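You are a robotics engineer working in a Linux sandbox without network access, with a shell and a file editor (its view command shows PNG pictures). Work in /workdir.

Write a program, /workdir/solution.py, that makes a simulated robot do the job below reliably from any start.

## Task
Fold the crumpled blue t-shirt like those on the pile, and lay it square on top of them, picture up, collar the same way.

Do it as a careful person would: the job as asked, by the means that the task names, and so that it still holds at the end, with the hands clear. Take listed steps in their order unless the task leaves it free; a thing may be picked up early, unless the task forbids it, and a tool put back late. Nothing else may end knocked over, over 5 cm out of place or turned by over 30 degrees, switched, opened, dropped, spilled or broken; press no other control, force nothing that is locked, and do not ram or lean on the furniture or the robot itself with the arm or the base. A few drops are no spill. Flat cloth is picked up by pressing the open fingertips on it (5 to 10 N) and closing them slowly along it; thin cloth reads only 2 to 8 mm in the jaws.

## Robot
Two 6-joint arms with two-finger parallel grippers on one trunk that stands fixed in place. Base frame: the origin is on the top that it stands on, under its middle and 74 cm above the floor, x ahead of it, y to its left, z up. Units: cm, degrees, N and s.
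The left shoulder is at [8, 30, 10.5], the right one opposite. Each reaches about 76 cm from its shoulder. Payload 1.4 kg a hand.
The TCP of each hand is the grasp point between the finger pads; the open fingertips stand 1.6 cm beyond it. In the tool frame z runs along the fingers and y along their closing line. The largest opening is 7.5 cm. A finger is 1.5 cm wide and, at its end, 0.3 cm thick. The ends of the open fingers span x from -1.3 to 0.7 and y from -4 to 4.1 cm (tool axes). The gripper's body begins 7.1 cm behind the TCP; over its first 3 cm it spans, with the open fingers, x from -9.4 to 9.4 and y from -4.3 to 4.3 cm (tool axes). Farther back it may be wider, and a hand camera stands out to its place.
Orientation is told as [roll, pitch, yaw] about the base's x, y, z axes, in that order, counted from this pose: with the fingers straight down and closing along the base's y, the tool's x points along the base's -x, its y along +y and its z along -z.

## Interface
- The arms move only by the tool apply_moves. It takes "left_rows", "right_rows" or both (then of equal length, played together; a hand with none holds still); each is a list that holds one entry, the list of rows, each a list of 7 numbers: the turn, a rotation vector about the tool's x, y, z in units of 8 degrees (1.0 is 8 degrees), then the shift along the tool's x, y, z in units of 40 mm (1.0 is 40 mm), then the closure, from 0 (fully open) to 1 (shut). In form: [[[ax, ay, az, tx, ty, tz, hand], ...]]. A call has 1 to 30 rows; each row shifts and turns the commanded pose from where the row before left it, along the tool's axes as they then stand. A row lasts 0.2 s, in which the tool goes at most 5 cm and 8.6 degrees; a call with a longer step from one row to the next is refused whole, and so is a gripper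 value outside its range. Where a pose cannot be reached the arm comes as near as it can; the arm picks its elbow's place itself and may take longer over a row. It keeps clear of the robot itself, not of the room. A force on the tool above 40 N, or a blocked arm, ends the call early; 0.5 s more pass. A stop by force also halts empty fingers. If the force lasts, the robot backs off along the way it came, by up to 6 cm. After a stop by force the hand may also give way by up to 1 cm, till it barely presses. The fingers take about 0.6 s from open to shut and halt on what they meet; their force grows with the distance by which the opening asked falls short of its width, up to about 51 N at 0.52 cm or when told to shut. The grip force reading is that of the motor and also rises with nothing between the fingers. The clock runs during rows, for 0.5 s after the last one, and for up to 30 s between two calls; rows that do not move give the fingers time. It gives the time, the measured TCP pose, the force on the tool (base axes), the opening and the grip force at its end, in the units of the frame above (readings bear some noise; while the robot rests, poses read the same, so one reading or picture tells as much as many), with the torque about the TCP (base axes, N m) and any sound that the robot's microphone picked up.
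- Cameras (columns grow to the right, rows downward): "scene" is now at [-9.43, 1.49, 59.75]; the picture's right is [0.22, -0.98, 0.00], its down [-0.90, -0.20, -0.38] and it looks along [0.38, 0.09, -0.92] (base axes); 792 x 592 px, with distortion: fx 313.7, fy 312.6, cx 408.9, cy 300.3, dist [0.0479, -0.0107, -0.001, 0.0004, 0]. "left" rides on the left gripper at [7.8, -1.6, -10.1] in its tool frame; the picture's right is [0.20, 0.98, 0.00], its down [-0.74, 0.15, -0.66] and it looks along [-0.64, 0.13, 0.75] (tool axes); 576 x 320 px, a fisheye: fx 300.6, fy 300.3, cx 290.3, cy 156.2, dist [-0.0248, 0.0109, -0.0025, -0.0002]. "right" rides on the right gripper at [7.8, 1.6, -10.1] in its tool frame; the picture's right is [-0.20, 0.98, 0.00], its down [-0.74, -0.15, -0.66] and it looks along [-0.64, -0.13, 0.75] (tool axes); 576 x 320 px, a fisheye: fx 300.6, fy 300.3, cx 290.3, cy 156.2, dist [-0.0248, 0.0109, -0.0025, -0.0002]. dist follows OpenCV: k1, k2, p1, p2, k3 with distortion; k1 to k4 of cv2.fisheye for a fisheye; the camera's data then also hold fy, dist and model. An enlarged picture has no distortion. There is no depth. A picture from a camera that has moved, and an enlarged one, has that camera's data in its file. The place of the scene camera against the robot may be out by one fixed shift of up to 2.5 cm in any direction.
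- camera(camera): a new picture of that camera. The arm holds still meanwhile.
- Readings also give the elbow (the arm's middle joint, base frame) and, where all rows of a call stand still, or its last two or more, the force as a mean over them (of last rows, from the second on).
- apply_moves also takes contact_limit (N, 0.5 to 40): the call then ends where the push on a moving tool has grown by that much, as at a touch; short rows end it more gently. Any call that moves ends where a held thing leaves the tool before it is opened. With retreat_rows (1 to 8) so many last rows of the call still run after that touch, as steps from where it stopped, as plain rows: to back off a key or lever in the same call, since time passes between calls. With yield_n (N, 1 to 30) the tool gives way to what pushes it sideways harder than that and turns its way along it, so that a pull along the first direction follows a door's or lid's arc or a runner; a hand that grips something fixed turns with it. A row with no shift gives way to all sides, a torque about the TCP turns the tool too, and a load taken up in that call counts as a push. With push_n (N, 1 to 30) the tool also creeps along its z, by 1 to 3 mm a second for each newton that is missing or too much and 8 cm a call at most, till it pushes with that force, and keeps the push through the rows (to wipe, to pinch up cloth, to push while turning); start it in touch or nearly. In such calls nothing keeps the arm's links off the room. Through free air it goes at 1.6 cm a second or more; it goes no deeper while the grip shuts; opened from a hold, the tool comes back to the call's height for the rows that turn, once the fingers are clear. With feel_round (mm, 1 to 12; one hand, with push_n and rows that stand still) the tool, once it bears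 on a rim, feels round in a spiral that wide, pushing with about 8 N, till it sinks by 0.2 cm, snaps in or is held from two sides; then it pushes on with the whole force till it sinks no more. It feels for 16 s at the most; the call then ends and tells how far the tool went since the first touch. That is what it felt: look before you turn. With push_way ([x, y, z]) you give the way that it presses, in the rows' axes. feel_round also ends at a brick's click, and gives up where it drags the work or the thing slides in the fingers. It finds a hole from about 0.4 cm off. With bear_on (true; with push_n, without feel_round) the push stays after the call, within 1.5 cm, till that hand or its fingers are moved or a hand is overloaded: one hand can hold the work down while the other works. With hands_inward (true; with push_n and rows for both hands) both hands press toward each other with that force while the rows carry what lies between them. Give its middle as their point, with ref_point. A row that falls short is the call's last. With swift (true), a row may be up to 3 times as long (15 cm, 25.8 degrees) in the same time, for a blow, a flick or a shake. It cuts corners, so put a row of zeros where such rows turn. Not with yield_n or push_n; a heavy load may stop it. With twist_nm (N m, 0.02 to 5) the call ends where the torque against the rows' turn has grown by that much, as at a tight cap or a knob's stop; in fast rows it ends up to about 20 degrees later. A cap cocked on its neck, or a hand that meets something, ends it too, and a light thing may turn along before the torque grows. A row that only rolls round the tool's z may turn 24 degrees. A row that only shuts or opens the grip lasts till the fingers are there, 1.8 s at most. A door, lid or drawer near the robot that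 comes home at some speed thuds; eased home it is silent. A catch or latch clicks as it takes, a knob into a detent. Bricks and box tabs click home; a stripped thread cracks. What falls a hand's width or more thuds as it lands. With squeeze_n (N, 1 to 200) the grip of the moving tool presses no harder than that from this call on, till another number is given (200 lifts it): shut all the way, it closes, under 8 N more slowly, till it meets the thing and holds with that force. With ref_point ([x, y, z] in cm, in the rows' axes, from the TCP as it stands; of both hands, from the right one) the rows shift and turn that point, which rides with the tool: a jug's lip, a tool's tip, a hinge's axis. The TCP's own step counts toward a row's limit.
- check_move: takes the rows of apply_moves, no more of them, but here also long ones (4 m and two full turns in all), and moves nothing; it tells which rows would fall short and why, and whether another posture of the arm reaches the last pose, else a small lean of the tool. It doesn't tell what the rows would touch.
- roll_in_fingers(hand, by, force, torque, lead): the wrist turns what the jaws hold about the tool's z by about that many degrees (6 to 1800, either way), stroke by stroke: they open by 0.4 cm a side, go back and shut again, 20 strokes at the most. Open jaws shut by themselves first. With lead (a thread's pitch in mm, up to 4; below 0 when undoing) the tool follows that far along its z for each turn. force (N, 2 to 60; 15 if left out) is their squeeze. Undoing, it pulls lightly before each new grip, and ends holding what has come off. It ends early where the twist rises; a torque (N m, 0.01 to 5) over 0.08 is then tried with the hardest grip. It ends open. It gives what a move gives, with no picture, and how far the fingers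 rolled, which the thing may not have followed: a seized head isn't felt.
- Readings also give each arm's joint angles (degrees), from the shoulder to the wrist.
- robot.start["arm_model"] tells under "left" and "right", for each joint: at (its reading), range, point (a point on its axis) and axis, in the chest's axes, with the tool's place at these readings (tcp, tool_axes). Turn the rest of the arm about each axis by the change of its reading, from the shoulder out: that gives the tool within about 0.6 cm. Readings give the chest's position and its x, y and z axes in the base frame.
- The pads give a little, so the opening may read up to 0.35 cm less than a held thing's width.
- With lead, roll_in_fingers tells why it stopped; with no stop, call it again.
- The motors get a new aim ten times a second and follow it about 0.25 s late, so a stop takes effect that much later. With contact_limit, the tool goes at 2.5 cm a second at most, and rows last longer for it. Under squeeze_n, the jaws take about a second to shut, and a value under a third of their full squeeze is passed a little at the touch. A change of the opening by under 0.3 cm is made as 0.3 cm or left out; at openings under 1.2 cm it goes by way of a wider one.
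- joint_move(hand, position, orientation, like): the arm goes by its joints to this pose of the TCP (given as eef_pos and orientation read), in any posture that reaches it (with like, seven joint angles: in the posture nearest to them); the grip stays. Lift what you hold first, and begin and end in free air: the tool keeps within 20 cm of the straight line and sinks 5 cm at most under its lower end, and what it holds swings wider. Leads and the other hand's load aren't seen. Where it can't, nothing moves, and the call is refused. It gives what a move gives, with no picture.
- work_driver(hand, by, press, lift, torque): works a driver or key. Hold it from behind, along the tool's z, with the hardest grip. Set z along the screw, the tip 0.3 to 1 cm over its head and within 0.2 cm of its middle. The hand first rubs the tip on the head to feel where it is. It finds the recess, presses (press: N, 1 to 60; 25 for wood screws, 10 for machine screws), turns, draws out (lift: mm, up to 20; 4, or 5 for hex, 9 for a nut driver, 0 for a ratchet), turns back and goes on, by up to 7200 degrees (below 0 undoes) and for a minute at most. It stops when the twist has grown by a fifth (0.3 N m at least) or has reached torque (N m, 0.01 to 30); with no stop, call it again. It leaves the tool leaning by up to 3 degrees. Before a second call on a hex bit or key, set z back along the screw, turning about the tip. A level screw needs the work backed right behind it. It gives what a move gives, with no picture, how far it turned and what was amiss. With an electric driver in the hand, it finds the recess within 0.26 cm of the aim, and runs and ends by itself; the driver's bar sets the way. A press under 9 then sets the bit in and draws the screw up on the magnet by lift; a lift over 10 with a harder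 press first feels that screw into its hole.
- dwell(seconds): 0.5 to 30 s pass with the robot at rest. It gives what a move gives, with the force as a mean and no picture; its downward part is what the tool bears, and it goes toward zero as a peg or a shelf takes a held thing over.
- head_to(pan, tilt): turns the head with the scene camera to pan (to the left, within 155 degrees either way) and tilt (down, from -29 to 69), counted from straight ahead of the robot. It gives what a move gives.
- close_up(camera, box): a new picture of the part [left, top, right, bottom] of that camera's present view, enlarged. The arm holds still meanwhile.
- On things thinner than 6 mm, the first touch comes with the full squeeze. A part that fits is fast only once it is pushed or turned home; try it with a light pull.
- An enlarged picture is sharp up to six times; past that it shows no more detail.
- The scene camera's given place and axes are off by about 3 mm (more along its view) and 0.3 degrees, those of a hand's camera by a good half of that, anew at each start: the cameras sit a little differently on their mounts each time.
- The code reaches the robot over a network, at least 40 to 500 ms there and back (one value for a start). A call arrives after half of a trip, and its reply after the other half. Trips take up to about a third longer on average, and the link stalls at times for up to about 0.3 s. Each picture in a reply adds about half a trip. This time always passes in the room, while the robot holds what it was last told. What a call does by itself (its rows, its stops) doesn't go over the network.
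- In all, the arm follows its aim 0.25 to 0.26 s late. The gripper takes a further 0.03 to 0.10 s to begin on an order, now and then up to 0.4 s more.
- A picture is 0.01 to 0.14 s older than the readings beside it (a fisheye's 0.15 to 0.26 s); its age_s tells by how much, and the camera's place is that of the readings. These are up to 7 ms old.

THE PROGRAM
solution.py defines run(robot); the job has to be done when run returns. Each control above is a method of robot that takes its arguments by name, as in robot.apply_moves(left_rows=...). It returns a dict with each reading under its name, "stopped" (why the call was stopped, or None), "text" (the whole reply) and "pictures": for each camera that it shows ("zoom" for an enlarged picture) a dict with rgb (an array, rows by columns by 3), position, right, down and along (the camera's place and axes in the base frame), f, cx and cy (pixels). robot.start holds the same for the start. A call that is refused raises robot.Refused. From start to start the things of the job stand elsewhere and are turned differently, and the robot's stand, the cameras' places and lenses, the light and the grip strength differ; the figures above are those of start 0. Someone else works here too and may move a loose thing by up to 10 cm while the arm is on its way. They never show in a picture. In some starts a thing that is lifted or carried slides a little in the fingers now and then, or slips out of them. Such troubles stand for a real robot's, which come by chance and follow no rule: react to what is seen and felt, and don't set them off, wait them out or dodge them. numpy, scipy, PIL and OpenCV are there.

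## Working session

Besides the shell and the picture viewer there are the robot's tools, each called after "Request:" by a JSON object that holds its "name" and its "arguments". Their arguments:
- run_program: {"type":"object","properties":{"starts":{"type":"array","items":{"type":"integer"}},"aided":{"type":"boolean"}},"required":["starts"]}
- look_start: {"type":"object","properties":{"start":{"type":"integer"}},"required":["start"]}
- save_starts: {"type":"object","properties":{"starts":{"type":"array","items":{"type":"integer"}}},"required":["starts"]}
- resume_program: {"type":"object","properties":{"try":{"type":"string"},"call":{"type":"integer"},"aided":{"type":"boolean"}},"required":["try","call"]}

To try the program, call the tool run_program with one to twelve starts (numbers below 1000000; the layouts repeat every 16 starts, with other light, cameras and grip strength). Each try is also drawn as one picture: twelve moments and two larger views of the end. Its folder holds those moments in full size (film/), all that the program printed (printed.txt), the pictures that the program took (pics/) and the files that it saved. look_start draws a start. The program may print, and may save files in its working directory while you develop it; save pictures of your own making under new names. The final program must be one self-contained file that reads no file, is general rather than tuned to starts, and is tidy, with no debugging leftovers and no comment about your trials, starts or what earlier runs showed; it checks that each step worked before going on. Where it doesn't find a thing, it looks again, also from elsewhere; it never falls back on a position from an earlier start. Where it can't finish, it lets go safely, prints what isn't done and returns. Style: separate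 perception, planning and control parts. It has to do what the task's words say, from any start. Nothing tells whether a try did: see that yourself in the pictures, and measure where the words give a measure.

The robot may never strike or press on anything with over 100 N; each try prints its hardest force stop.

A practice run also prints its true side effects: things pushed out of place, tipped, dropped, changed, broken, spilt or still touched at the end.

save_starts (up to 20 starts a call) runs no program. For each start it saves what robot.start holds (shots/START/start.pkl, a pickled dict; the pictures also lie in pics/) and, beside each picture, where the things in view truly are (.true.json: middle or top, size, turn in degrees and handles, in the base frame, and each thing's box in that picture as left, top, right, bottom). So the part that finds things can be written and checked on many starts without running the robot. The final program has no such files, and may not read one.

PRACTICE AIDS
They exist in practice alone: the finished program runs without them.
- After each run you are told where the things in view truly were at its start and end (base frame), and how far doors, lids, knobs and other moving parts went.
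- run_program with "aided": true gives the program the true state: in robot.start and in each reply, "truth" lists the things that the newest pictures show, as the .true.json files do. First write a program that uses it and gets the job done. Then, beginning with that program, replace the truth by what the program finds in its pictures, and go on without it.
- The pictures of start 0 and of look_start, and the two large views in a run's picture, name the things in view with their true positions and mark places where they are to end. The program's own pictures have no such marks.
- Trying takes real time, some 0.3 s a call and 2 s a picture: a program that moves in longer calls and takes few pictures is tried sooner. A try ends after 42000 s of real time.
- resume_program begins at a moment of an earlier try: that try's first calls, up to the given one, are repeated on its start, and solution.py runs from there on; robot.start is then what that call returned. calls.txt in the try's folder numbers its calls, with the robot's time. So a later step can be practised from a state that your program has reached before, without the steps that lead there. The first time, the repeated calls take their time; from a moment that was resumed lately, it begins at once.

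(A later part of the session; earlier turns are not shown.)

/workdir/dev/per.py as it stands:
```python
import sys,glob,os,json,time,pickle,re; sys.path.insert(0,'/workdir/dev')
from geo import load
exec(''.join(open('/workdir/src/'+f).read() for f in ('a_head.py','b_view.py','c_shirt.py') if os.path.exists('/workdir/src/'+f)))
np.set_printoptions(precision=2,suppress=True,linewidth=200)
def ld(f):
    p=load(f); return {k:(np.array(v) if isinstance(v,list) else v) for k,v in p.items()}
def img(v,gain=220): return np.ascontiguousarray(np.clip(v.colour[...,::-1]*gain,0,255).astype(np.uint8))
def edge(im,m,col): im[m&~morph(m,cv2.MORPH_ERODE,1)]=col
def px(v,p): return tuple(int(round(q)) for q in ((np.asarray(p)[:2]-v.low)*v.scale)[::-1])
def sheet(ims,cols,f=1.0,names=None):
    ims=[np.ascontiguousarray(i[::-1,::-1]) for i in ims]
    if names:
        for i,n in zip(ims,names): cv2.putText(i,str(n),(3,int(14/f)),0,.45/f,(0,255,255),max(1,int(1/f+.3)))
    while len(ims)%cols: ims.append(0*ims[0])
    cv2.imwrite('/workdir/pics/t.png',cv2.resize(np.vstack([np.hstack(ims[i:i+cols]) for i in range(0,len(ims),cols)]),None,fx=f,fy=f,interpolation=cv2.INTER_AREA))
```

```bash
cd /workdir; cat src/e_control.py src/g_job.py
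```

```text
# ======================================================================
# Control: arms and camera
# ======================================================================

OPENING = 7.5


def goal(xy=(None, None), z=None, attitude=(None, None, None), width=None):
    return xy[0], xy[1], z, *attitude, None if width is None else 1 - width / OPENING


class Setback(Exception):
    """A step did not work as planned."""


class Hands:
    """Moves the arms along planned paths and keeps track of their commanded poses."""

    PARKED = {"left": 14, "right": 0}
    SCOOPS = {"left": (6.5, 2.2), "right": (5.0, 6.0)}

    def __init__(self, robot, planner):
        self.robot, self.planner, self.reading, self.pose = robot, planner, robot.start, {}
        self.astray = True
        for side in SIDES:
            self.adopt_reading(side, 1 - self.width(side) / OPENING)

    def position(self, side):
        return self.reading[side + "_eef_pos"] + self.rotation(side).apply([0, 0, -TIP])

    def lag(self, side):
        return self.pose[side][:3] - self.position(side)

    def rotation(self, side):
        return Rotation.from_euler("xyz", self.reading[side + "_orientation"], degrees=True)

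    def width(self, side):
        return self.reading[side + "_gripper_width"]

    def holds(self, side):
        return 0.08 < self.width(side) < 2.5 and self.pose[side][6] > 0.95

    def confirm(self, sides=SIDES):
        for side in sides:
            if not self.holds(side):
                raise Setback(f"the {side} hand holds nothing")

    def adopt_reading(self, side, grip):
        yaw, tilt, lean = self.rotation(side).as_euler("ZXY", degrees=True)
        azimuth = self.planner.azimuth(side, self.position(side))
        self.pose[side] = np.r_[self.position(side), azimuth + wrap(yaw - azimuth), -lean, tilt, np.clip(grip, 0, 1)]

    def rows(self, side, path):
        """The rows that lead from the commanded pose through these poses."""
        poses = np.vstack([self.pose[side], path])
        axes = tool_axes(poses[:, 3:6])
        back = axes[:-1].swapaxes(1, 2)
        turns = Rotation.from_matrix(back @ axes[1:]).as_rotvec(degrees=True) / 8
        shifts = np.einsum("kij,kj->ki", back, np.diff(poses[:, :3] - TIP * axes[:, :, 2], axis=0)) / 4
        return [np.column_stack([turns, shifts, np.clip(poses[1:, 6], 0, 1)]).tolist()]

    def play(self, paths):
        """Runs one pose per row, and goes on after a row that fell only a little short."""
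        done, count = 0, len(next(iter(paths.values())))
        while done < count:
            part = {side: path[done:done + 30] for side, path in paths.items()}
            try:
                self.reading = self.robot.apply_moves(**{side + "_rows": self.rows(side, path) for side, path in part.items()})
            except self.robot.Refused as refusal:
                raise Setback(f"a move was refused: {refusal}")
            short = np.array(re.findall(r"row (\d+): [^;]*; short by ([\d.]+) cm and ([\d.]+) deg", self.reading["text"]), float).reshape(-1, 3)
            done += int(short[:, 0].min(initial=min(30, count - done)))
            self.pose.update({side: np.array(path[done - 1]) for side, path in paths.items()})
            trace(self)  # DEV
            self.astray = self.astray or len(short) > 0 or bool(self.reading["stopped"])
            if self.reading["stopped"] or (short[:, 1:] > [1.5, 9.0]).any():
                for side in paths:
                    self.adopt_reading(side, self.pose[side][6])
                raise Setback(self.reading["stopped"] or "a pose was out of reach")

    def reachable(self, paths):
        count = len(next(iter(paths.values())))
        picks = np.linspace(0, count - 1, min(count, 30)).round().astype(int)
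        reply = self.robot.check_move(**{side + "_rows": self.rows(side, path[picks]) for side, path in paths.items()})
        if "fall short" in reply["text"]: log("   CHECK", reply["text"])  # DEV
        return "fall short" not in reply["text"]

    def move(self, ways, speed=22.0, rest=0, slack=SLACK, clearances=CLEARANCES):
        """Plans a move through the way points, with more clearance where the robot would refuse it, and runs it."""
        for clearance in clearances:
            paths = self.planner.plan(self.pose, ways, speed, clearance, slack)
            audit(self, paths)  # DEV
            if self.reachable(paths):
                break
        self.play({side: np.vstack([path] + [path[-1:]] * rest) for side, path in paths.items()})

    def steadied(self, ways):
        """The way points, shifted against the present lag of the hands."""
        lags = {side: np.clip(self.lag(side), -2, 2) for side in ways}
        return {side: [(*(point[:3] + lags[side]), *point[3:]) for point in way] for side, way in ways.items()}

    def pinch(self, grasps, width):
        """Presses the open fingertips on the cloth at side -> (xy, attitude) and closes them along it. Empty hands try harder."""
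        for effort in range(3):
            goals = {side: goal(xy, self.pressing_level(side, xy) - 0.5 * effort, attitude, min(width + 0.8 * effort, 7.2))
                     for side, (xy, attitude) in grasps.items()}
            try:
                self.press_and_close(goals, 3.4 if effort else 9.5)
                grasps = {side: grasp for side, grasp in grasps.items() if not self.holds(side)}
            except Setback as setback:
                if "left the tool" not in str(setback):
                    raise
            if not grasps:
                return
        raise Setback("the fingers caught no cloth")

    def pressing_level(self, side, xy):
        """The height to ask for, so that the soft arm presses the fingertips lightly on what is at xy."""
        return self.planner.room.floor(xy) - 0.55 - 0.013 * norm(xy - self.planner.models[side].base)

    def press_and_close(self, goals, height):
        for clearance in CLEARANCES:
            pressed = self.planner.settle(self.pose, goals, clearance)
            self.move({side: [pose + [0, 0, rise, 0, 0, 0, 0] for rise in (height, 3.4)] for side, pose in pressed.items()})
            turning = int(max(norm(pose[3:6] - self.pose[side][3:6]) for side, pose in pressed.items()) / 6)
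            paths = {side: np.tile(pose, (10, 1)) for side, pose in pressed.items()}
            for side, path in paths.items():
                path[:, :2] += 0.6 * np.clip(self.lag(side)[:2], -0.8, 0.8)
                path[:, 2] += 1.6, 0.7, 0.2, 0.1, 0, -0.1, 0, -0.1, 0, 0.1
                path[3:9, 6], path[9, 6] = np.linspace(path[0, 6], 1, 6), 1
                paths[side] = np.vstack([np.linspace(self.pose[side], path[0], turning + 2)[1:-1], path])
            if self.reachable(paths):
                break
        self.play(paths)

    @staticmethod
    def on_lower_tip(tip, attitude, width):
        """The pose at which the lower fingertip of a slanted hand is at this place."""
        closing = tool_axes(np.asarray(attitude, float))[:, 1]
        return np.r_[tip + closing * np.sign(closing[2]) * width / 2, attitude, 1 - width / OPENING]

    def clamp(self, bites):
        """Scoops up an edge with the lower finger of each slanted hand, till the tips meet at side -> (xy, attitude)."""
        def pose(side, behind, rise=0.0):
            (xy, attitude), (widest, taper) = bites[side], self.SCOOPS[side]
            tip = raised(xy - behind * unit(attitude[0] - 90), self.pressing_level(side, xy) + 0.1 + rise)
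            return self.on_lower_tip(tip, attitude, min(widest, taper * behind))

        self.move({side: [pose(side, 5.8, rise) for rise in (9.5, 3.0)] for side in SIDES}, clearances=CLEARANCES[1:])
        steps = [(5.8, 1.2), (5.8, 0.3)] + [(behind, 0.0) for behind in (5.5, 4.7, 3.9, 3.2, 2.6, 2.0, 1.4, 0.9, 0.6)]
        steps += [(0.35, 0.1), (0.15, 0.2), (0.0, 0.3), (0.0, 0.3)]
        paths = {side: np.array([pose(side, *step) for step in steps]) for side in SIDES}
        self.play({side: np.vstack([np.linspace(self.pose[side], path[0], 4)[1:-1], path]) for side, path in paths.items()})

    def unclamp(self):
        """Opens the slanted hands and draws their lower fingers out from under the cloth, while the upper ones stroke its edges down."""
        ways = {side: [tuple(self.on_lower_tip(pose[:3] + raised(behind * unit(pose[3] + 90), rise), pose[3:6], width))
                       for behind, rise, width in P["unclamp"][side]] for side, pose in self.pose.items()}
        self.move(ways, speed=5)

    def stretch(self, most):
        """Moves the hands apart in steps till the cloth between them is taut, or they are so far apart."""
        while True:
            span = self.pose["left"][:3] - self.pose["right"][:3]
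            step, before = min(3.0, most - norm(span)), norm(self.position("left") - self.position("right"))
            if step < 1.5:
                return
            shift = np.r_[span / norm(span) * step / 4, np.zeros(4)]
            self.play({"left": self.pose["left"] + [shift, 2 * shift], "right": self.pose["right"] - [shift, 2 * shift]})
            after = norm(self.position("left") - self.position("right"))
            if norm(span) + step - after > 3.0 and after - before < 0.6 * step:
                self.play({"left": self.pose["left"] - [shift], "right": self.pose["right"] + [shift]})
                return

    def release(self, sides=SIDES, width=3.5, away=(0.0, 0.0)):
        """Opens the hands while they rise a little and draw away by this shift."""
        self.play({side: np.array([[*self.pose[side][:3] + share * np.r_[away, 0.4], *self.pose[side][3:6], min(self.pose[side][6], 1 - opening / OPENING)]
                                   for share, opening in ((0.1, width / 2), (0.6, width), (1.0, width))]) for side in sides})

    def park(self, sides=SIDES):
        """Takes the open hands up and out of the camera's view. After a cut-off move, their commanded poses are set anew."""
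        self.move({side: [goal(z=max(self.pose[side][2], self.planner.room.floor(self.pose[side][:2]) + 9.5), width=4.0),
                          goal(self.planner.models[side].base + 19.5 * unit(self.PARKED[side]), 20.5, (self.PARKED[side], 20, 0))] for side in sides})
        if self.astray:
            for side in sides:
                axes = tool_axes(self.pose[side][3:6])
                self.reading = self.robot.joint_move(hand=side, position=(self.pose[side][:3] - TIP * axes[:, 2]).tolist(),
                                                     orientation=Rotation.from_matrix(axes * [-1, 1, -1]).as_euler("xyz", degrees=True).tolist())
                trace(self)  # DEV
            self.astray = len(sides) < len(SIDES)


class Eye:
    """Takes enlarged pictures with the head's camera and corrects the camera's place."""

    def __init__(self, robot):
        self.robot, self.shift, self.wide = robot, np.zeros(3), None

    def aim(self, pan, tilt):
        self.robot.head_to(pan=pan, tilt=tilt)
        self.wide = self.robot.camera(camera="scene")["pictures"]["scene"]

    def shoot(self, low, high):
        """A picture of the part of the table between these corners."""
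        corners = raised(np.array(list(itertools.product(*zip(low, high)))), 0.0)
        pixels = project({key: np.asarray(value) for key, value in self.wide.items()}, corners - self.shift)
        limit = np.array(self.wide["rgb"].shape[1::-1]) - 1
        box = np.r_[np.clip(pixels.min(0) - 8, 0, limit - 40), np.clip(pixels.max(0) + 8, 40, limit)]
        picture = self.robot.close_up(camera="scene", box=[int(v) for v in box])["pictures"]["zoom"]
        picture = {key: np.asarray(value) for key, value in picture.items()}
        return dict(picture, position=picture["position"] + self.shift)

    def calibrate(self):
        shift = camera_shift(self.shoot((-2, -30), (14, 30)))
        if shift is not None:
            self.shift = self.shift + shift
        return shift is not None
# ======================================================================
# Control: the job
# ======================================================================

class Job:
    """Looks at the shirt, does the step that its state calls for, and looks again."""

    AREA = (0, -42), (88, 52)
    STRIP_WIDTH = 17.4
    FULL_TRAIL = 39.0
    THICK = 0.62
    ALL_LAYERS = 0.55

    def __init__(self, robot):
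        self.eye, self.room = Eye(robot), Room()
        motion = MotionPlanner(robot.start, self.room)
        self.hands, self.steps = Hands(robot, motion), CreasePlanner(motion)
        self.stage, self.ends = "heap", None
        self.regrasps = self.swaps = self.misses = 0

    def survey(self):
        """Finds the camera's true place, the table and the pile."""
        self.hands.park()
        for pan, tilt in ((0, 58), (8, 64), (-8, 54)):
            self.eye.aim(pan, tilt)
            if self.eye.calibrate():
                picture = self.eye.shoot(*self.AREA)
                self.room.table = Table(picture)
                self.room.pile = find_pile(TopView(picture, self.room.table, *self.AREA, 5, 0.0))
                if self.room.pile:
                    return True
        return False

    def look(self):
        table = self.room.table
        wide = TopView(self.eye.shoot(*self.AREA), table, *self.AREA, 5, 0.0)
        self.room.pile = find_pile(wide, self.room.pile) or self.room.pile
        patches = wide.patches(wide.cloth & ~self.room.pile.hides(wide.xy, 0.8), 60)
        if not patches:
            raise Setback("the shirt is not in view")
        low, high = wide.xy[patches[0]].min(0) - 3, wide.xy[patches[0]].max(0) + 3
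        view = TopView(self.eye.shoot(low, high), table, low, high, 10, 0.4)
        patches = view.patches(view.cloth & ~self.room.pile.hides(view.xy, 0.8), 50)
        if not patches:
            raise Setback("the shirt is not in view")
        sight = Sight(view, patches[0], self.room)
        keep(self, sight)  # DEV
        return sight

    def places(self):
        return {side: self.hands.pose[side][:2] for side in SIDES}

    def held(self):
        return [side for side in SIDES if self.hands.holds(side)]

    def let_go(self, sides=SIDES, away=(0.0, 0.0)):
        self.hands.release(sides, away=away)
        self.hands.park(sides)

    def take(self, grasps, width, thickest=2.5):
        """Pinches the cloth. Where that fails, the hands let go again and the places are avoided next time."""
        try:
            self.hands.pinch(grasps, width)
            if max(self.hands.width(side) for side in grasps) > thickest:
                raise Setback("the fingers caught too many layers")
        except Setback:
            self.steps.failed += [xy for xy, _ in grasps.values()]
            self.hands.release(list(grasps))
            raise
        self.steps.failed.clear()

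    def draw_out(self, side):
        """Draws the shirt out by the held end and takes the opposite end. A poor hold is then given up for the new one."""
        self.stage, self.regrasps = "heap", 0
        hang, lay = self.steps.trail(side, self.hands.pose[side])
        self.hands.move(hang, rest=3)
        self.hands.confirm([side])
        self.hands.move(lay, speed=18)
        self.hands.confirm([side])
        sight, held = self.look(), self.places()[side]
        grasp = self.steps.tail(OTHER[side], sight, held)
        mark(self, "tail", {OTHER[side]: grasp})  # DEV
        log("   trail", norm(sight.outline.points - held).max(), norm(grasp[0] - held))  # DEV
        self.take({OTHER[side]: grasp}, 3.2)
        poor = norm(sight.outline.points - held).max() < self.FULL_TRAIL or self.hands.width(side) > self.THICK
        self.swaps = (self.swaps + 1) % 3 if poor else 0
        if self.swaps:
            self.let_go([side])

    def show_tail(self, lower):
        """Lets the shirt hang between the hands, lays it so that its lower edge shows, and looks at it."""
        self.hands.move(self.steps.hang(self.places()), speed=20)
        self.hands.stretch(44.0)
        self.hands.confirm()
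        self.hands.move(self.steps.show_tail(norm(self.places()["left"] - self.places()["right"]), lower), speed=16)
        self.hands.confirm()
        return self.look()

    def hang_out(self):
        """Shows the lower edge. If that is the hem, both hands let go for it; else one hand does, for a better hold."""
        self.stage, sight = "heap", self.show_tail(0)
        hem = sight.hem(whole=False)
        if hem is not None and hem[:, 0].min() < 21.5:
            mark(self, "again", {})  # DEV
            sight = self.show_tail(min(25.5 - hem[:, 0].min(), 6))
            hem = sight.hem(whole=False)
        ends, self.regrasps = self.places(), self.regrasps + 1
        mark(self, "held" if hem is None else "heldhem", {})  # DEV
        log("   depth", self.steps.depth(sight, ends).max(), hem)  # DEV
        if hem is not None:
            self.let_go()
        elif self.steps.depth(sight, ends).max() > 11 and self.regrasps < 5:
            self.let_go([OTHER[self.steps.keeper(sight, ends)]])
        else:
            return self.let_go([max(SIDES, key=self.hands.width)])
        self.ends = ends

    def spread(self, grasps):
        self.take(grasps, 3.2)
        hang, lay = self.steps.spread({side: xy for side, (xy, _) in grasps.items()})
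        self.hands.move(hang, speed=18, rest=3)
        self.hands.confirm()
        self.hands.move(lay, speed=15)
        self.stage = "laid out"
        self.let_go()

    def tuck(self, grasps, first):
        self.take(grasps, P["topen"])
        hang, lay, outward = self.steps.tuck({side: xy for side, (xy, _) in grasps.items()}, self.STRIP_WIDTH, first)
        self.hands.move(hang, speed=14, rest=2)
        self.hands.confirm()
        self.hands.move(lay, speed=10)
        self.let_go(away=P["taway"] * outward * first)

    def halve(self, strip):
        grasps = self.steps.waist_grasps(strip)
        mark(self, "strip", grasps)  # DEV
        self.take({side: (xy - P["slide"][side], attitude) for side, (xy, attitude) in grasps.items()}, P["open"])
        way = self.steps.halve({side: xy for side, (xy, _) in grasps.items()}, strip.length)
        self.hands.move({side: way[side][:1] for side in SIDES}, speed=12, slack=P["slack"], clearances=CLEARANCES[1:])
        self.hands.confirm()
        self.hands.move({side: way[side][1:] for side in SIDES}, speed=P["vroll"], slack=P["slack"], clearances=CLEARANCES[1:])
        self.hands.release(width=P["release"])
        self.hands.move({side: [goal(xy - back * unit(strip.up), self.hands.pose[side][2] + rise) for back, rise in ((0.6, 1.8), (4, 3.5))]
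                         for side, xy in self.places().items()}, speed=10)
        self.hands.park()

    def stack(self, packet):
        """Takes the packet by its sides and lays it on the pile. Returns False if the hands missed some of its layers."""
        bite = self.steps.bite(packet, 0.5 * self.misses)
        clamps = self.steps.clamps(packet, bite)
        mark(self, "packet", clamps)  # DEV
        self.hands.clamp(clamps)
        snap(self)  # DEV
        if min(self.hands.width(side) for side in SIDES) < self.ALL_LAYERS and self.misses < 2:
            self.misses += 1
            self.hands.unclamp()
            self.hands.park()
            return False
        self.misses = 0
        lift, carry, lay = self.steps.stack(packet, bite, P["shift"])
        self.hands.move(lift, speed=12, rest=2)
        self.hands.confirm()
        self.hands.move(carry, speed=P["vcarry"], rest=3)
        self.hands.confirm()
        self.hands.move(self.hands.steadied(lay), speed=P["vlay"], rest=2)
        snap(self)  # DEV
        mark(self, "laid", {}, self.look_at_pile())  # DEV
        self.hands.unclamp()
        self.hands.park()
        return True

    def look_at_pile(self):
        low, high = self.room.pile.centre - 22, self.room.pile.centre + 22
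        self.eye.shoot(*self.AREA)  # DEV
        view = TopView(self.eye.shoot(low, high), self.room.table, low, high, 10, self.room.pile.height + FOLDED_HEIGHT)
        keep(self, None)  # DEV
        return view

    def fold(self, sight):
        """Does the next step of the folding, if the shirt lies well for one. Returns whether it did."""
        figure = Figure(sight)
        strip = figure.strip(self.STRIP_WIDTH)
        if strip:
            self.halve(strip)
            return True
        packet = figure.near is None and figure.packet(self.room.pile.size)
        if packet:
            if self.stack(packet):
                mark(self, "done", {}, self.look_at_pile())  # DEV
                inspect(self)  # DEV
                self.stage = "done"
            return True
        line = figure.fold_line()
        grasps = line and self.steps.fold_grasps(line, figure.near is None)
        if grasps:
            mark(self, "tuck", grasps)  # DEV
            self.tuck(grasps, figure.near is None)
        return bool(grasps)

    def advance(self):
        """Does the one step that the hands' holds and the shirt's look call for."""
        held, ends, self.ends = self.held(), self.ends, None
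        if len(held) == 2:
            return self.hang_out()
        if held and not ends:
            return self.draw_out(held[0])
        sight = self.look()
        if not held and sight.print.whole and self.fold(sight):
            return
        hem = sight.hem()
        grasps = hem is not None and not self.steps.failed and self.steps.hem_grasps(hem)
        if grasps:
            mark(self, "hem", grasps)  # DEV
            return self.let_go(held) if held else self.spread(grasps)
        if ends:
            grasps = self.steps.apex(sight, ends, held)
            mark(self, "apex", grasps)  # DEV
            return self.take(grasps, 3.2)
        side, grasp = self.steps.loose_end(sight, self.stage == "laid out")
        mark(self, "loose", {side: grasp})  # DEV
        self.take({side: grasp}, 3.5, 2.5 if self.steps.failed or self.stage != "heap" else self.THICK)

    def recover(self, again):
        """After a setback the empty hands go out of the way; after two in a row, both hands let go."""
        sides = [side for side in SIDES if again or not self.hands.holds(side)]
        if sides:
            self.let_go(sides)


def run(robot):
    job = Job(robot)
    restore(job)  # DEV
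    if not job.survey():
        print("Not done: the pile of folded shirts was not found.")
        return
    setbacks = 0
    while job.stage != "done" and not enough(job):
        try:
            if setbacks:
                job.recover(setbacks > 1)
            job.advance()
            setbacks = 0
        except Setback as setback:
            log("SETBACK", setback)  # DEV
            setbacks += 1
            if setbacks > 6: break  # DEV
    try: job.stage == "done" or mark(job, "end", {}, job.look())  # DEV
    except Setback: pass  # DEV
```

```bash
cd /workdir; cat dev/devtools.py dev/mk.sh dev/x.py dev/sum.sh dev/lg.sh dev/ed.py
```

```text
import time, json, pickle
np.set_printoptions(precision=1, suppress=True, linewidth=220)
T0 = time.time()
def log(*a):
    with open("log.txt", "a") as f: print(*a, file=f)
def truth(h):
    t = h.reading.get('truth')
    if t:
        t = t['things'] if isinstance(t, dict) else t
        x = [x for x in t if x['name'] == 'blue t-shirt']
        if x: h.sh = x[0]
    return getattr(h, 'sh', None)
def trace(h):
    import traceback
    a = h.reading
    names = [f.name for f in traceback.extract_stack()[:-2] if f.filename.endswith('solution.py')][-2:]
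    L = f"[{'>'.join(names)}] t={a['t']} w={time.time()-T0:.0f} " + (f"STOP {a['stopped']} " if a['stopped'] else "")
    for k in SIDES:
        L += f"| {k[0]} {h.position(k)} e{h.position(k) - h.pose[k][:3]} a{h.pose[k][3:6].round().astype(int)} F{a[k + '_force'][2]} w{a[k + '_gripper_width']} "
    x = truth(h)
    if x: L += f"\n      H{x['own_corners'][:2]} S{x['own_corners'][2:]} N{x['neck']} open {x['lies_open']} top {x['top_z']}".replace(", ", ",")
    log(L)
    extra = [l for l in a["text"].split("\n") if not l.startswith(("t:", "left_", "right_", "chest", "head pan", "left joints allow", "right joints allow"))]
    if any(extra): log("   TEXT", extra, a.get("left_joint angles"), a.get("right_joint angles"))
    with open("states.txt", "a") as f: print(repr(str(a["t"])), ":", {k: h.pose[k].round(4).tolist() for k in SIDES}, ",", file=f)
def audit(h, paths):
    n = len(next(iter(paths.values())))
    tr = h.planner.trouble({k: paths.get(k, np.tile(h.pose[k], (n, 1))) for k in SIDES})
    if tr.max() > 0.6: log(f"   audit trouble {tr.max():.1f} at row {tr.argmax()} of {n}")
def restore(job):
    h = job.hands; st = globals().get("STATES", {})
    ts = [t for t in st if float(t) <= h.reading.get("t", 0) + 1e-6]
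    if ts:
        t = max(ts, key=float)
        for k in SIDES:
            h.pose[k] = np.array(st[t][k])
            if globals().get("OLD_TCP"): h.pose[k][:3] += TIP * tool_axes(h.pose[k][3:6])[:, 2]
        log("state restored", t)
    if "OLD_PILE" in globals():
        old = Pile.__new__(Pile); old.__dict__.update({k: np.array(v) if isinstance(v, list) else v for k, v in OLD_PILE.items()})
        real = find_pile
        globals()["find_pile"] = lambda view, known=None: real(view, known or old) or old
        init = Table.__init__
        def patched(self, picture): init(self, picture); self.edge = np.array(OLD_EDGE)
        Table.__init__ = patched
    shoot = job.eye.shoot
    def spy(low, high):
        job.last = getattr(job, 'last', [])[-1:] + [(shoot(low, high), low, high)]; return job.last[-1][0]
    job.eye.shoot = spy
COUNT = [0]
class Done(Exception): pass
run0 = run
def run(robot):
    try: run0(robot)
    except Done: pass
def keep(job, sight):
    job.sight = sight; COUNT[0] += 1
    pickle.dump(dict(pics=job.last, white=job.room.table.white, edge=job.room.table.edge, pile=vars(job.room.pile), truth=truth(job.hands), t=job.hands.reading['t'], ends=getattr(job, 'ends', None)), open(f"look{COUNT[0]:02d}.pkl", "wb"))
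def mark(job, label, grasps, sight=None):
    log("==", COUNT[0], label, {k: (np.asarray(g[0]), np.asarray(g[1])) for k, g in grasps.items()}, "t", job.hands.reading['t'])
    if label in P.get("stop", ()): raise Done()
    with open("marks.txt", "a") as f: print(json.dumps([COUNT[0], label, {k: [*map(float, g[0]), *map(float, g[1])] for k, g in grasps.items()}]), file=f)
def enough(job): return job.hands.reading['t'] - job.hands.robot.start.get('t', 0) > LIMIT

def snap(job):
    if P.get("snap", 1):
        xy = (job.hands.pose["left"][:2] + job.hands.pose["right"][:2]) / 2
        job.hands.robot.camera(camera="scene")
P = dict(vroll=10, roll=[(9, 16.8, 0), (2, 17.2, 0), (-4.5, 15.6, 0), (-10.5, 11, 0), (-14.5, 5.5, 0), (-17, 2.5, 0)], waist=-0.3, half=5.5, along=3.5, slant=dict(left=22, right=45), low=1.5, widen=0.6, shift=np.array([0.5, 0.3]), slide=dict(left=np.zeros(2), right=np.array([0.3, 0.6])), unclamp=dict(right=[(0, 0, 1.5), (0, 0, 3), (0.5, 0, 3.5), (3.5, 0.1, 3.5), (5.5, 1, 3.5)], left=[(0.7, 0, 1.5), (1.6, 0, 3), (3.2, 0.1, 3), (4.5, 0.6, 3), (6.5, 1.0, 3)]), near=6.8, far=8.0, slack=(14, 11, 24), topen=4.0, taway=1.5, tstretch=0.8, tuck1=[(30.5, 33), (25.5, 21.5), (9, 4.5), (4.5, 2.0), (0.5, 1.2)], tuck2=[(14, 15.5), (6.5, 4.6), (3, 2.0), (-1.0, 1.2)], inset=2.2, rlean=42, llean=-10, open=7.0, vcarry=16, vlay=11, release=3.0, stretch=0.8, snap=0)

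def inspect(job):
    h, pile = job.hands, job.room.pile
    u, v = pile.axes.T
    t = truth(h)
    if t: log("RESULT corners", ((np.array(t["corners"])[:, :2] - pile.centre) @ pile.axes).tolist(), "top", t["top_z"], t)
    job.eye.shoot(pile.centre - 15, pile.centre + 15)
    if not P.get("inspect", 1): return
    try:
        h.move({"right": [goal(pile.centre - 19 * u - 4 * v, 9, (pile.up - 90, 35, 0), 7.5)]}); h.robot.camera(camera="right")
        h.move({"right": [goal(pile.centre - 22 * v - 6 * u, 12, (pile.up - 30, 25, 0))]}); h.robot.camera(camera="right")
        h.park(["right"])
        h.move({"left": [goal(pile.centre + 19 * v - 2 * u, 10, (pile.up - 175, 25, 0), 7.5)]}); h.robot.camera(camera="left")
        h.park(["left"])
    except Setback as e: log("inspect", e)
#!/bin/bash
# mk.sh limit [extra.py] [try]
cd /workdir/dev
{ cat ../src/a_head.py ../src/b_view.py ../src/c_shirt.py ../src/d_motion.py ../src/d_steps.py ../src/e_control.py ../src/g_job.py devtools.py; echo "STEPS = 40"; echo "LIMIT = $1"
if [ -n "$3" ]; then echo "STATES = {"; cat ../runs/$3/states.txt; echo "}"
python3 - <<PY
import pickle,numpy as np,glob
n="$3".split('_')[1]
f=sorted(glob.glob('../runs/$3/look01.pkl'))[0]
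print("OLD_PILE =", {k:(v.tolist() if isinstance(v,np.ndarray) else float(v)) for k,v in pickle.load(open(f,'rb'))['pile'].items()})
print("OLD_EDGE =", pickle.load(open(f,'rb'))['edge'].tolist())
PY
fi; if [ -n "$2" ]; then cat $2; fi; } > ../solution.py; python3 -m py_compile ../solution.py; date
def snap(job):
    job.hands.robot.camera(camera="right"); job.hands.robot.camera(camera="left")
#!/bin/bash
for r in $(ls -d /workdir/runs/$1* | sort -V); do echo "$(basename $r): $(grep -E '^==|SETBACK' $r/log.txt | sed -E 's/\{.*\} t//; s/== //; s/SETBACK/!/' | tr '\n' '|' | cut -c1-400)"; done
#!/bin/bash
grep -E "^\[|H\[|strip|^==|SETBACK|RESULT|audit|CHECK|TEXT" /workdir/runs/$1/log.txt | sed -E 's/w=[0-9]+ //; s/ +/ /g; s/e\[[^]]*\]//g; s/np.float64//g; s/array//g' | cut -c1-${2:-150}
def sub(f,a,b,n=1):
    p='/workdir/'+(f if '/' in f else 'src/'+f); s=open(p).read(); assert s.count(a)>=1,(f,a); open(p,'w').write(s.replace(a,b) if n==0 else s.replace(a,b,n))
def redef(f,name,new,indent='    '):
    import re
    p='/workdir/'+(f if '/' in f else 'src/'+f); s=open(p).read()
    m=re.search(r'^(%s@staticmethod\n)?%sdef %s\(.*?(?=^\n*(%s(def |@)|class |def |# ==)|\Z)'%(indent,indent,name,indent),s,re.S|re.M); assert m,name
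    open(p,'w').write(s[:m.start()]+(new.strip('\n')+'\n' if new.strip() else '')+(s[m.end():] if new.strip() else s[m.end():].lstrip('\n')))
```

```bash
cd /workdir; dev/sum.sh 039; ls runs/039_start26 runs/039_start26/pics runs/039_start26/film; cat dev/res.py dev/see.py dev/zoom.py
```

```text
039_start16: 1 loose  4.0|2 tail  23.5|3 held  42.9|4 apex  47.3|5 heldhem  70.6|6 hem  79.7|7 tuck  108.2|! stopped in row 3 (left hand): the arm was blocked (arm near the robot's body); the commanded pose is now the measured one|8 tuck  135.4|9 loose  155.2|10 tail  173.5|11 held  192.1|12 apex  196.3|13 held  218.8|14 apex  223.1|15 held  242.6|16 apex  246.9|17 heldhem  270.7|18 hem  279.7|19 end  307.7|
039_start17: 1 loose  4.6|2 tail  26.5|3 held  47.4|4 apex  57.2|5 heldhem  81.4|6 hem  91.9|7 tuck  122.2|8 tuck  148.0|9 strip  169.0|10 packet  197.6|! a move was refused: row 1 steps farther than a row can; nothing moved|11 packet  209.0|! a move was refused: row 1 steps farther than a row can; nothing moved|12 packet  220.4|! a move was refused: row 1 steps farther than a row can; nothing moved|13 packet 
039_start18: 1 loose  5.1|2 tail  29.0|3 held  60.9|4 apex  66.8|5 heldhem  91.0|6 hem  96.9|7 tuck  127.1|! stopped in row 3 (left hand): the arm was blocked (arm near the robot's body); the commanded pose is now the measured one|8 tuck  158.6|9 strip  181.6|10 packet  212.4|! a move was refused: row 1 steps farther than a row can; nothing moved|11 packet  225.1|! a move was refused: row 1 steps farther than 
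039_start19: 1 loose  4.4|2 tail  26.9|3 held  49.4|4 apex  59.4|5 heldhem  84.1|6 hem  94.3|7 tuck  124.1|8 tuck  150.1|9 strip  171.5|10 packet  196.1|! a move was refused: row 1 steps farther than a row can; nothing moved|11 packet  208.0|! a move was refused: row 1 steps farther than a row can; nothing moved|12 packet  219.5|! a move was refused: row 1 steps farther than a row can; nothing moved|13 packet 
039_start20: 1 loose  3.8|2 tail  24.0|3 held  43.4|4 apex  48.0|5 heldhem  70.3|6 hem  75.0|7 tuck  104.4|8 tuck  129.0|9 strip  148.4|10 packet  175.5|! a move was refused: row 1 steps farther than a row can; nothing moved|11 packet  186.2|! a move was refused: row 1 steps farther than a row can; nothing moved|12 packet  196.6|! a move was refused: row 1 steps farther than a row can; nothing moved|13 packet 
039_start22: 1 loose  4.2|2 tail  24.1|3 held  47.9|4 apex  56.8|5 heldhem  77.5|6 hem  86.7|! the right hand holds nothing|7 tail  117.8|8 again  136.9|9 held  150.2|10 apex  154.4|11 heldhem  175.4|12 hem  179.9|13 tuck  208.2|14 tuck  232.1|15 strip  251.6|16 packet  278.1|! a move was refused: row 1 steps farther than a row can; nothing moved|17 packet  288.4|! a move was refused: row 1 steps farther than 
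039_start23: 1 loose  4.4|2 tail  27.4|3 held  48.8|4 apex  54.3|5 heldhem  80.1|6 hem  85.8|7 tuck  117.8|8 loose  145.0|9 tail  163.3|10 held  184.0|11 apex  189.2|12 held  214.9|13 apex  220.3|14 again  244.2|15 held  259.3|16 apex  264.6|17 held  288.2|18 end  293.9|
039_start24: 1 loose  4.5|2 tail  27.7|3 heldhem  50.3|4 hem  56.0|5 tuck  88.0|6 tuck  114.8|7 strip  136.6|8 packet  160.7|! stopped in row 14 (right hand): the force on the tool passed its limit at 47 N (the readings are from after the stop); the commanded pose is now the measured one|9 tail  193.0|10 tail  222.5|11 heldhem  244.5|12 hem  256.5|13 tuck  287.3|14 end  314.1|
039_start25: 1 loose  4.8|2 tail  28.3|3 held  49.2|4 apex  59.4|5 heldhem  83.6|6 hem  94.1|7 tuck  125.7|8 tuck  153.2|9 loose  175.8|10 tail  194.3|11 held  216.2|12 apex  221.5|13 heldhem  247.1|14 hem  257.6|15 tuck  289.3|16 end  317.0|
039_start26: 1 loose  4.6|2 tail  27.3|3 held  54.8|4 apex  64.4|5 heldhem  87.6|6 hem  93.0|7 tuck  123.2|8 tuck  149.1|9 strip  175.3|10 packet  199.2|11 laid  223.1|12 done  233.1|
039_start28: 1 loose  5.2|2 tail  30.5|3 heldhem  54.8|4 hem  65.8|5 tuck  100.3|6 tuck  129.1|7 strip  152.9|8 packet  189.4|9 packet  209.7|! stopped in row 14 (right hand): the force on the tool passed its limit at 55 N (the readings are from after the stop); the commanded pose is now the measured one|! a pose was out of reach|10 packet  235.3|11 packet  255.9|12 laid  282.9|13 done  294.3|
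039_start30: 1 loose  4.6|2 tail  25.8|3 held  46.2|4 apex  55.8|5 heldhem  77.0|6 hem  82.2|7 tuck  112.4|8 tuck  137.8|9 strip  158.3|10 packet  187.3|! a move was refused: row 1 steps farther than a row can; nothing moved|11 packet  198.3|! a move was refused: row 1 steps farther than a row can; nothing moved|12 packet  209.2|! a move was refused: row 1 steps farther than a row can; nothing moved|13 packet 
runs/039_start26:
calls.txt
film
film.png
log.txt
look01.pkl
look02.pkl
look03.pkl
look04.pkl
look05.pkl
look06.pkl
look07.pkl
look08.pkl
look09.pkl
look10.pkl
look11.pkl
look12.pkl
marks.txt
pics
printed.txt
solution.py
states.txt

runs/039_start26/film:
00_0s.png
01_13s.png
02_34s.png
03_48s.png
04_68s.png
05_88s.png
06_108s.png
07_132s.png
08_164s.png
09_186s.png
10_224s.png
11_253s.png

runs/039_start26/pics:
000_left.json
000_left.png
000_right.json
000_right.png
000_scene.json
000_scene.png
007_scene.json
007_scene.png
008_zoom.json
008_zoom.png
009_zoom.json
009_zoom.png
010_zoom.json
010_zoom.png
011_zoom.json
011_zoom.png
023_zoom.json
023_zoom.png
024_zoom.json
024_zoom.png
038_zoom.json
038_zoom.png
039_zoom.json
039_zoom.png
044_zoom.json
044_zoom.png
045_zoom.json
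045_zoom.png
061_zoom.json
061_zoom.png
062_zoom.json
062_zoom.png
067_zoom.json
067_zoom.png
068_zoom.json
068_zoom.png
086_zoom.json
086_zoom.png
087_zoom.json
087_zoom.png
101_zoom.json
101_zoom.png
102_zoom.json
102_zoom.png
117_zoom.json
117_zoom.png
118_zoom.json
118_zoom.png
134_zoom.json
134_zoom.png
135_zoom.json
135_zoom.png
139_right.json
139_right.png
140_left.json
140_left.png
148_right.json
148_right.png
149_left.json
149_left.png
150_zoom.json
150_zoom.png
151_zoom.json
151_zoom.png
157_zoom.json
157_zoom.png
158_zoom.json
158_zoom.png
159_zoom.json
159_zoom.png
163_right.json
163_right.png
166_right.json
166_right.png
171_left.json
171_left.png
import sys,glob,cv2,numpy as np,re
sys.path.insert(0,'/workdir/dev'); from mont import mont
fs=[]
for pat in sys.argv[3:]:
  for r in sorted(glob.glob('/workdir/runs/'+pat),key=lambda r:[int(x) for x in re.findall(r'\d+',r)]):
    if 'RESULT' not in open(r+'/log.txt').read(): continue
    fs+=[sorted(glob.glob(r+'/pics/*zoom.png'))[-1]]
    if sys.argv[1] in '24': fs+=sorted(glob.glob(r+'/pics/*right.png'))[-2:]+sorted(glob.glob(r+'/pics/*left.png'))[-1:]
mont(fs,int(sys.argv[1]),int(sys.argv[2]))
# see.py cols scale  run_glob[:looks] ...   montage of looks with marks
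exec(open('/workdir/dev/per.py').read())
def log(*a): pass
LOW,HIGH=np.array([2.,-38]),np.array([66.,46])
def objs(d):
    room=Room(); t=Table.__new__(Table); t.white,t.edge=d['white'],d['edge']; room.table=t
    p=Pile.__new__(Pile); p.__dict__.update(d['pile']); room.pile=p; return room
def sight_of(d):
    room=objs(d); pic,low,high=d['pics'][-1]
    v=TopView(pic,room.table,low,high,10,0.4)
    ps=v.patches(v.cloth&~room.pile.hides(v.xy,0.8),50)
    return Sight(v,ps[0],room),room
def marks(run):
    m={}
    if os.path.exists(run+'/marks.txt'):
        for l in open(run+'/marks.txt'):
            k,label,g=json.loads(l); m.setdefault(k,[]).append((label,g))
    return m
def tile(f,scale=5):
    d=pickle.load(open(f,'rb')); run=os.path.dirname(f); k=int(f[-6:-4]); s,room=sight_of(d)
    v=TopView(d['pics'][0][0],room.table,LOW,HIGH,scale,0.4); im=img(v)
    z=TopView(d['pics'][-1][0],room.table,LOW,HIGH,scale,0.4); lo,hi=d['pics'][-1][1:]
    m=((v.xy>lo)&(v.xy<hi)).all(-1); im[m]=img(z)[m]
    im=np.ascontiguousarray((255*(im/255.)**0.7).astype(np.uint8))
    for p,st,fr in zip(s.outline.points[::2],s.outline.stitch[::2],s.free[::2]):
        if st>0.03: cv2.circle(im,px(v,p),1,(0,255,255),-1)
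    t=d.get('truth')
    if t:
        for i,c in enumerate(t['own_corners']): cv2.circle(im,px(v,c),3,(0,0,255) if i<2 else (0,160,0),-1)
        cv2.circle(im,px(v,t['neck']),3,(255,255,255),-1)
    lab=''
    for label,g in marks(run).get(k,[]):
        lab+=' '+label
        for side,(x,y,yaw,*_) in g.items():
            col=(255,0,255) if side=='left' else (0,140,255); c=np.array([x,y]); u=unit(yaw+90)*1.8
            cv2.line(im,px(v,c-u),px(v,c+u),col,2); cv2.line(im,px(v,c),px(v,c+unit(yaw)*1.5),col,1)
    return im,f"{run.split('/')[-1].replace('_start','s')} #{k}{lab} t{d['t']:.0f}"
if __name__=='__main__':
    files=[]
    for a in sys.argv[3:]:
        pat,_,ks=a.partition(':')
        for run in sorted(glob.glob('/workdir/runs/'+pat),key=lambda r:[int(x) for x in re.findall(r'\d+',r)]):
            fs=sorted(glob.glob(run+'/look*.pkl'))
            if ks: fs=[fs[int(k)-(int(k)>0)] for k in ks.split(',') if len(fs)>=abs(int(k))]
            files+=fs
    ts=[tile(f,float(sys.argv[2])) for f in files]
    sheet([t[0] for t in ts],int(sys.argv[1]),1.0,[t[1] for t in ts])
# zoom.py cols scale low_x low_y high_x high_y run:looks ...
import sys
args=sys.argv[1:]; sys.argv=sys.argv[:1]
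src=open('/workdir/dev/see.py').read().split("if __name__")[0]; exec(src)
def files_of(args):
    files=[]
    for a in args:
        pat,_,ks=a.partition(':')
        for run in sorted(glob.glob('/workdir/runs/'+pat),key=lambda r:[int(x) for x in re.findall(r'\d+',r)]):
            fs=sorted(glob.glob(run+'/look*.pkl'))
            if ks: fs=[fs[int(k)-(int(k)>0)] for k in ks.split(',') if len(fs)>=abs(int(k))]
            files+=fs
    return files
def name(f): return f.split('/')[-2].replace('_start','s')+'#'+f[-6:-4]
if __name__=='__main__':
    cols,scale=int(args[0]),float(args[1]); lo,hi=np.array(args[2:4],float),np.array(args[4:6],float)
    ims=[];names=[]
    for f in files_of(args[6:]):
        d=pickle.load(open(f,'rb')); room=objs(d)
        v=TopView(d['pics'][0][0],room.table,lo,hi,scale,0.4); im=img(v,330)
        z=TopView(d['pics'][-1][0],room.table,lo,hi,scale,0.4); l,h=d['pics'][-1][1:]
        m=((v.xy>l)&(v.xy<h)).all(-1); im[m]=img(z,330)[m]
        t=d.get('truth')
        if t:
            for i,c in enumerate(t['own_corners']): cv2.circle(im,px(v,c),3,(0,0,255) if i<2 else (0,160,0),-1)
        ims.append(im); names.append(name(f))
    sheet(ims,cols,1.0,names)
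```

```bash
cd /workdir; python3 dev/res.py 4 480 '039_start26' '039_start28'
```

```text
(no output)
```

View /workdir/pics/t.png

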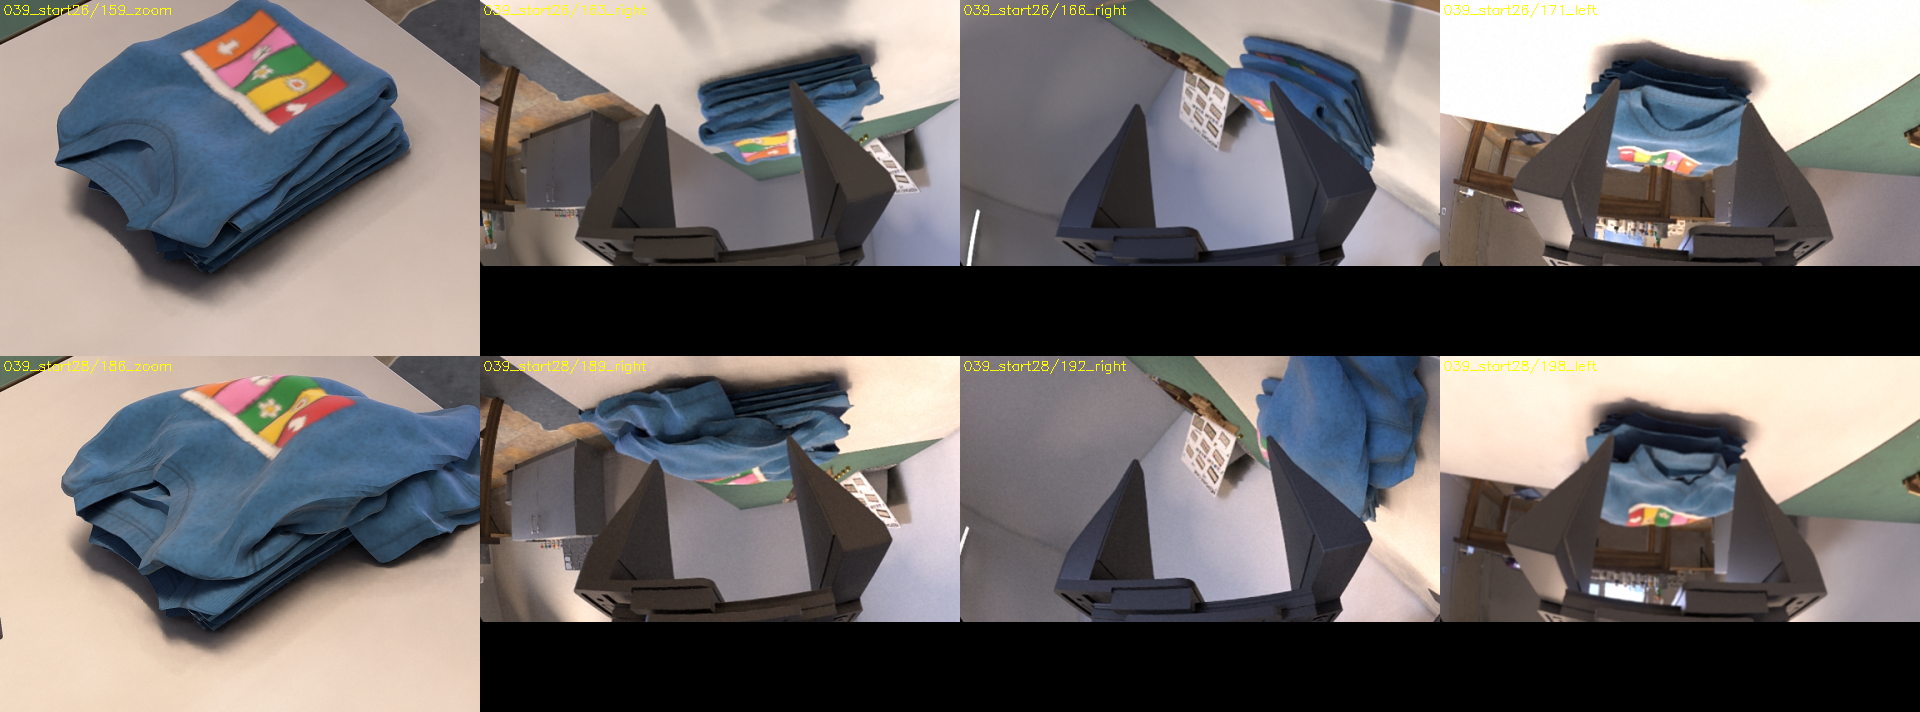

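```bash
cd /workdir; python3 dev/zoom.py 5 7 4 -28 46 26 039_start17:9,10 039_start18:9,10 039_start19:9,10 039_start20:9,10 039_start22:15,16 039_start24:7,8 039_start26:9,10 039_start28:7,8 039_start30:9,10 ; cp pics/t.png pics/t1.png; python3 dev/zoom.py 4 7 4 -30 56 36 039_start16:7,8,9 039_start23:7,8 039_start25:7,8,9
```

```text
(no output)
```

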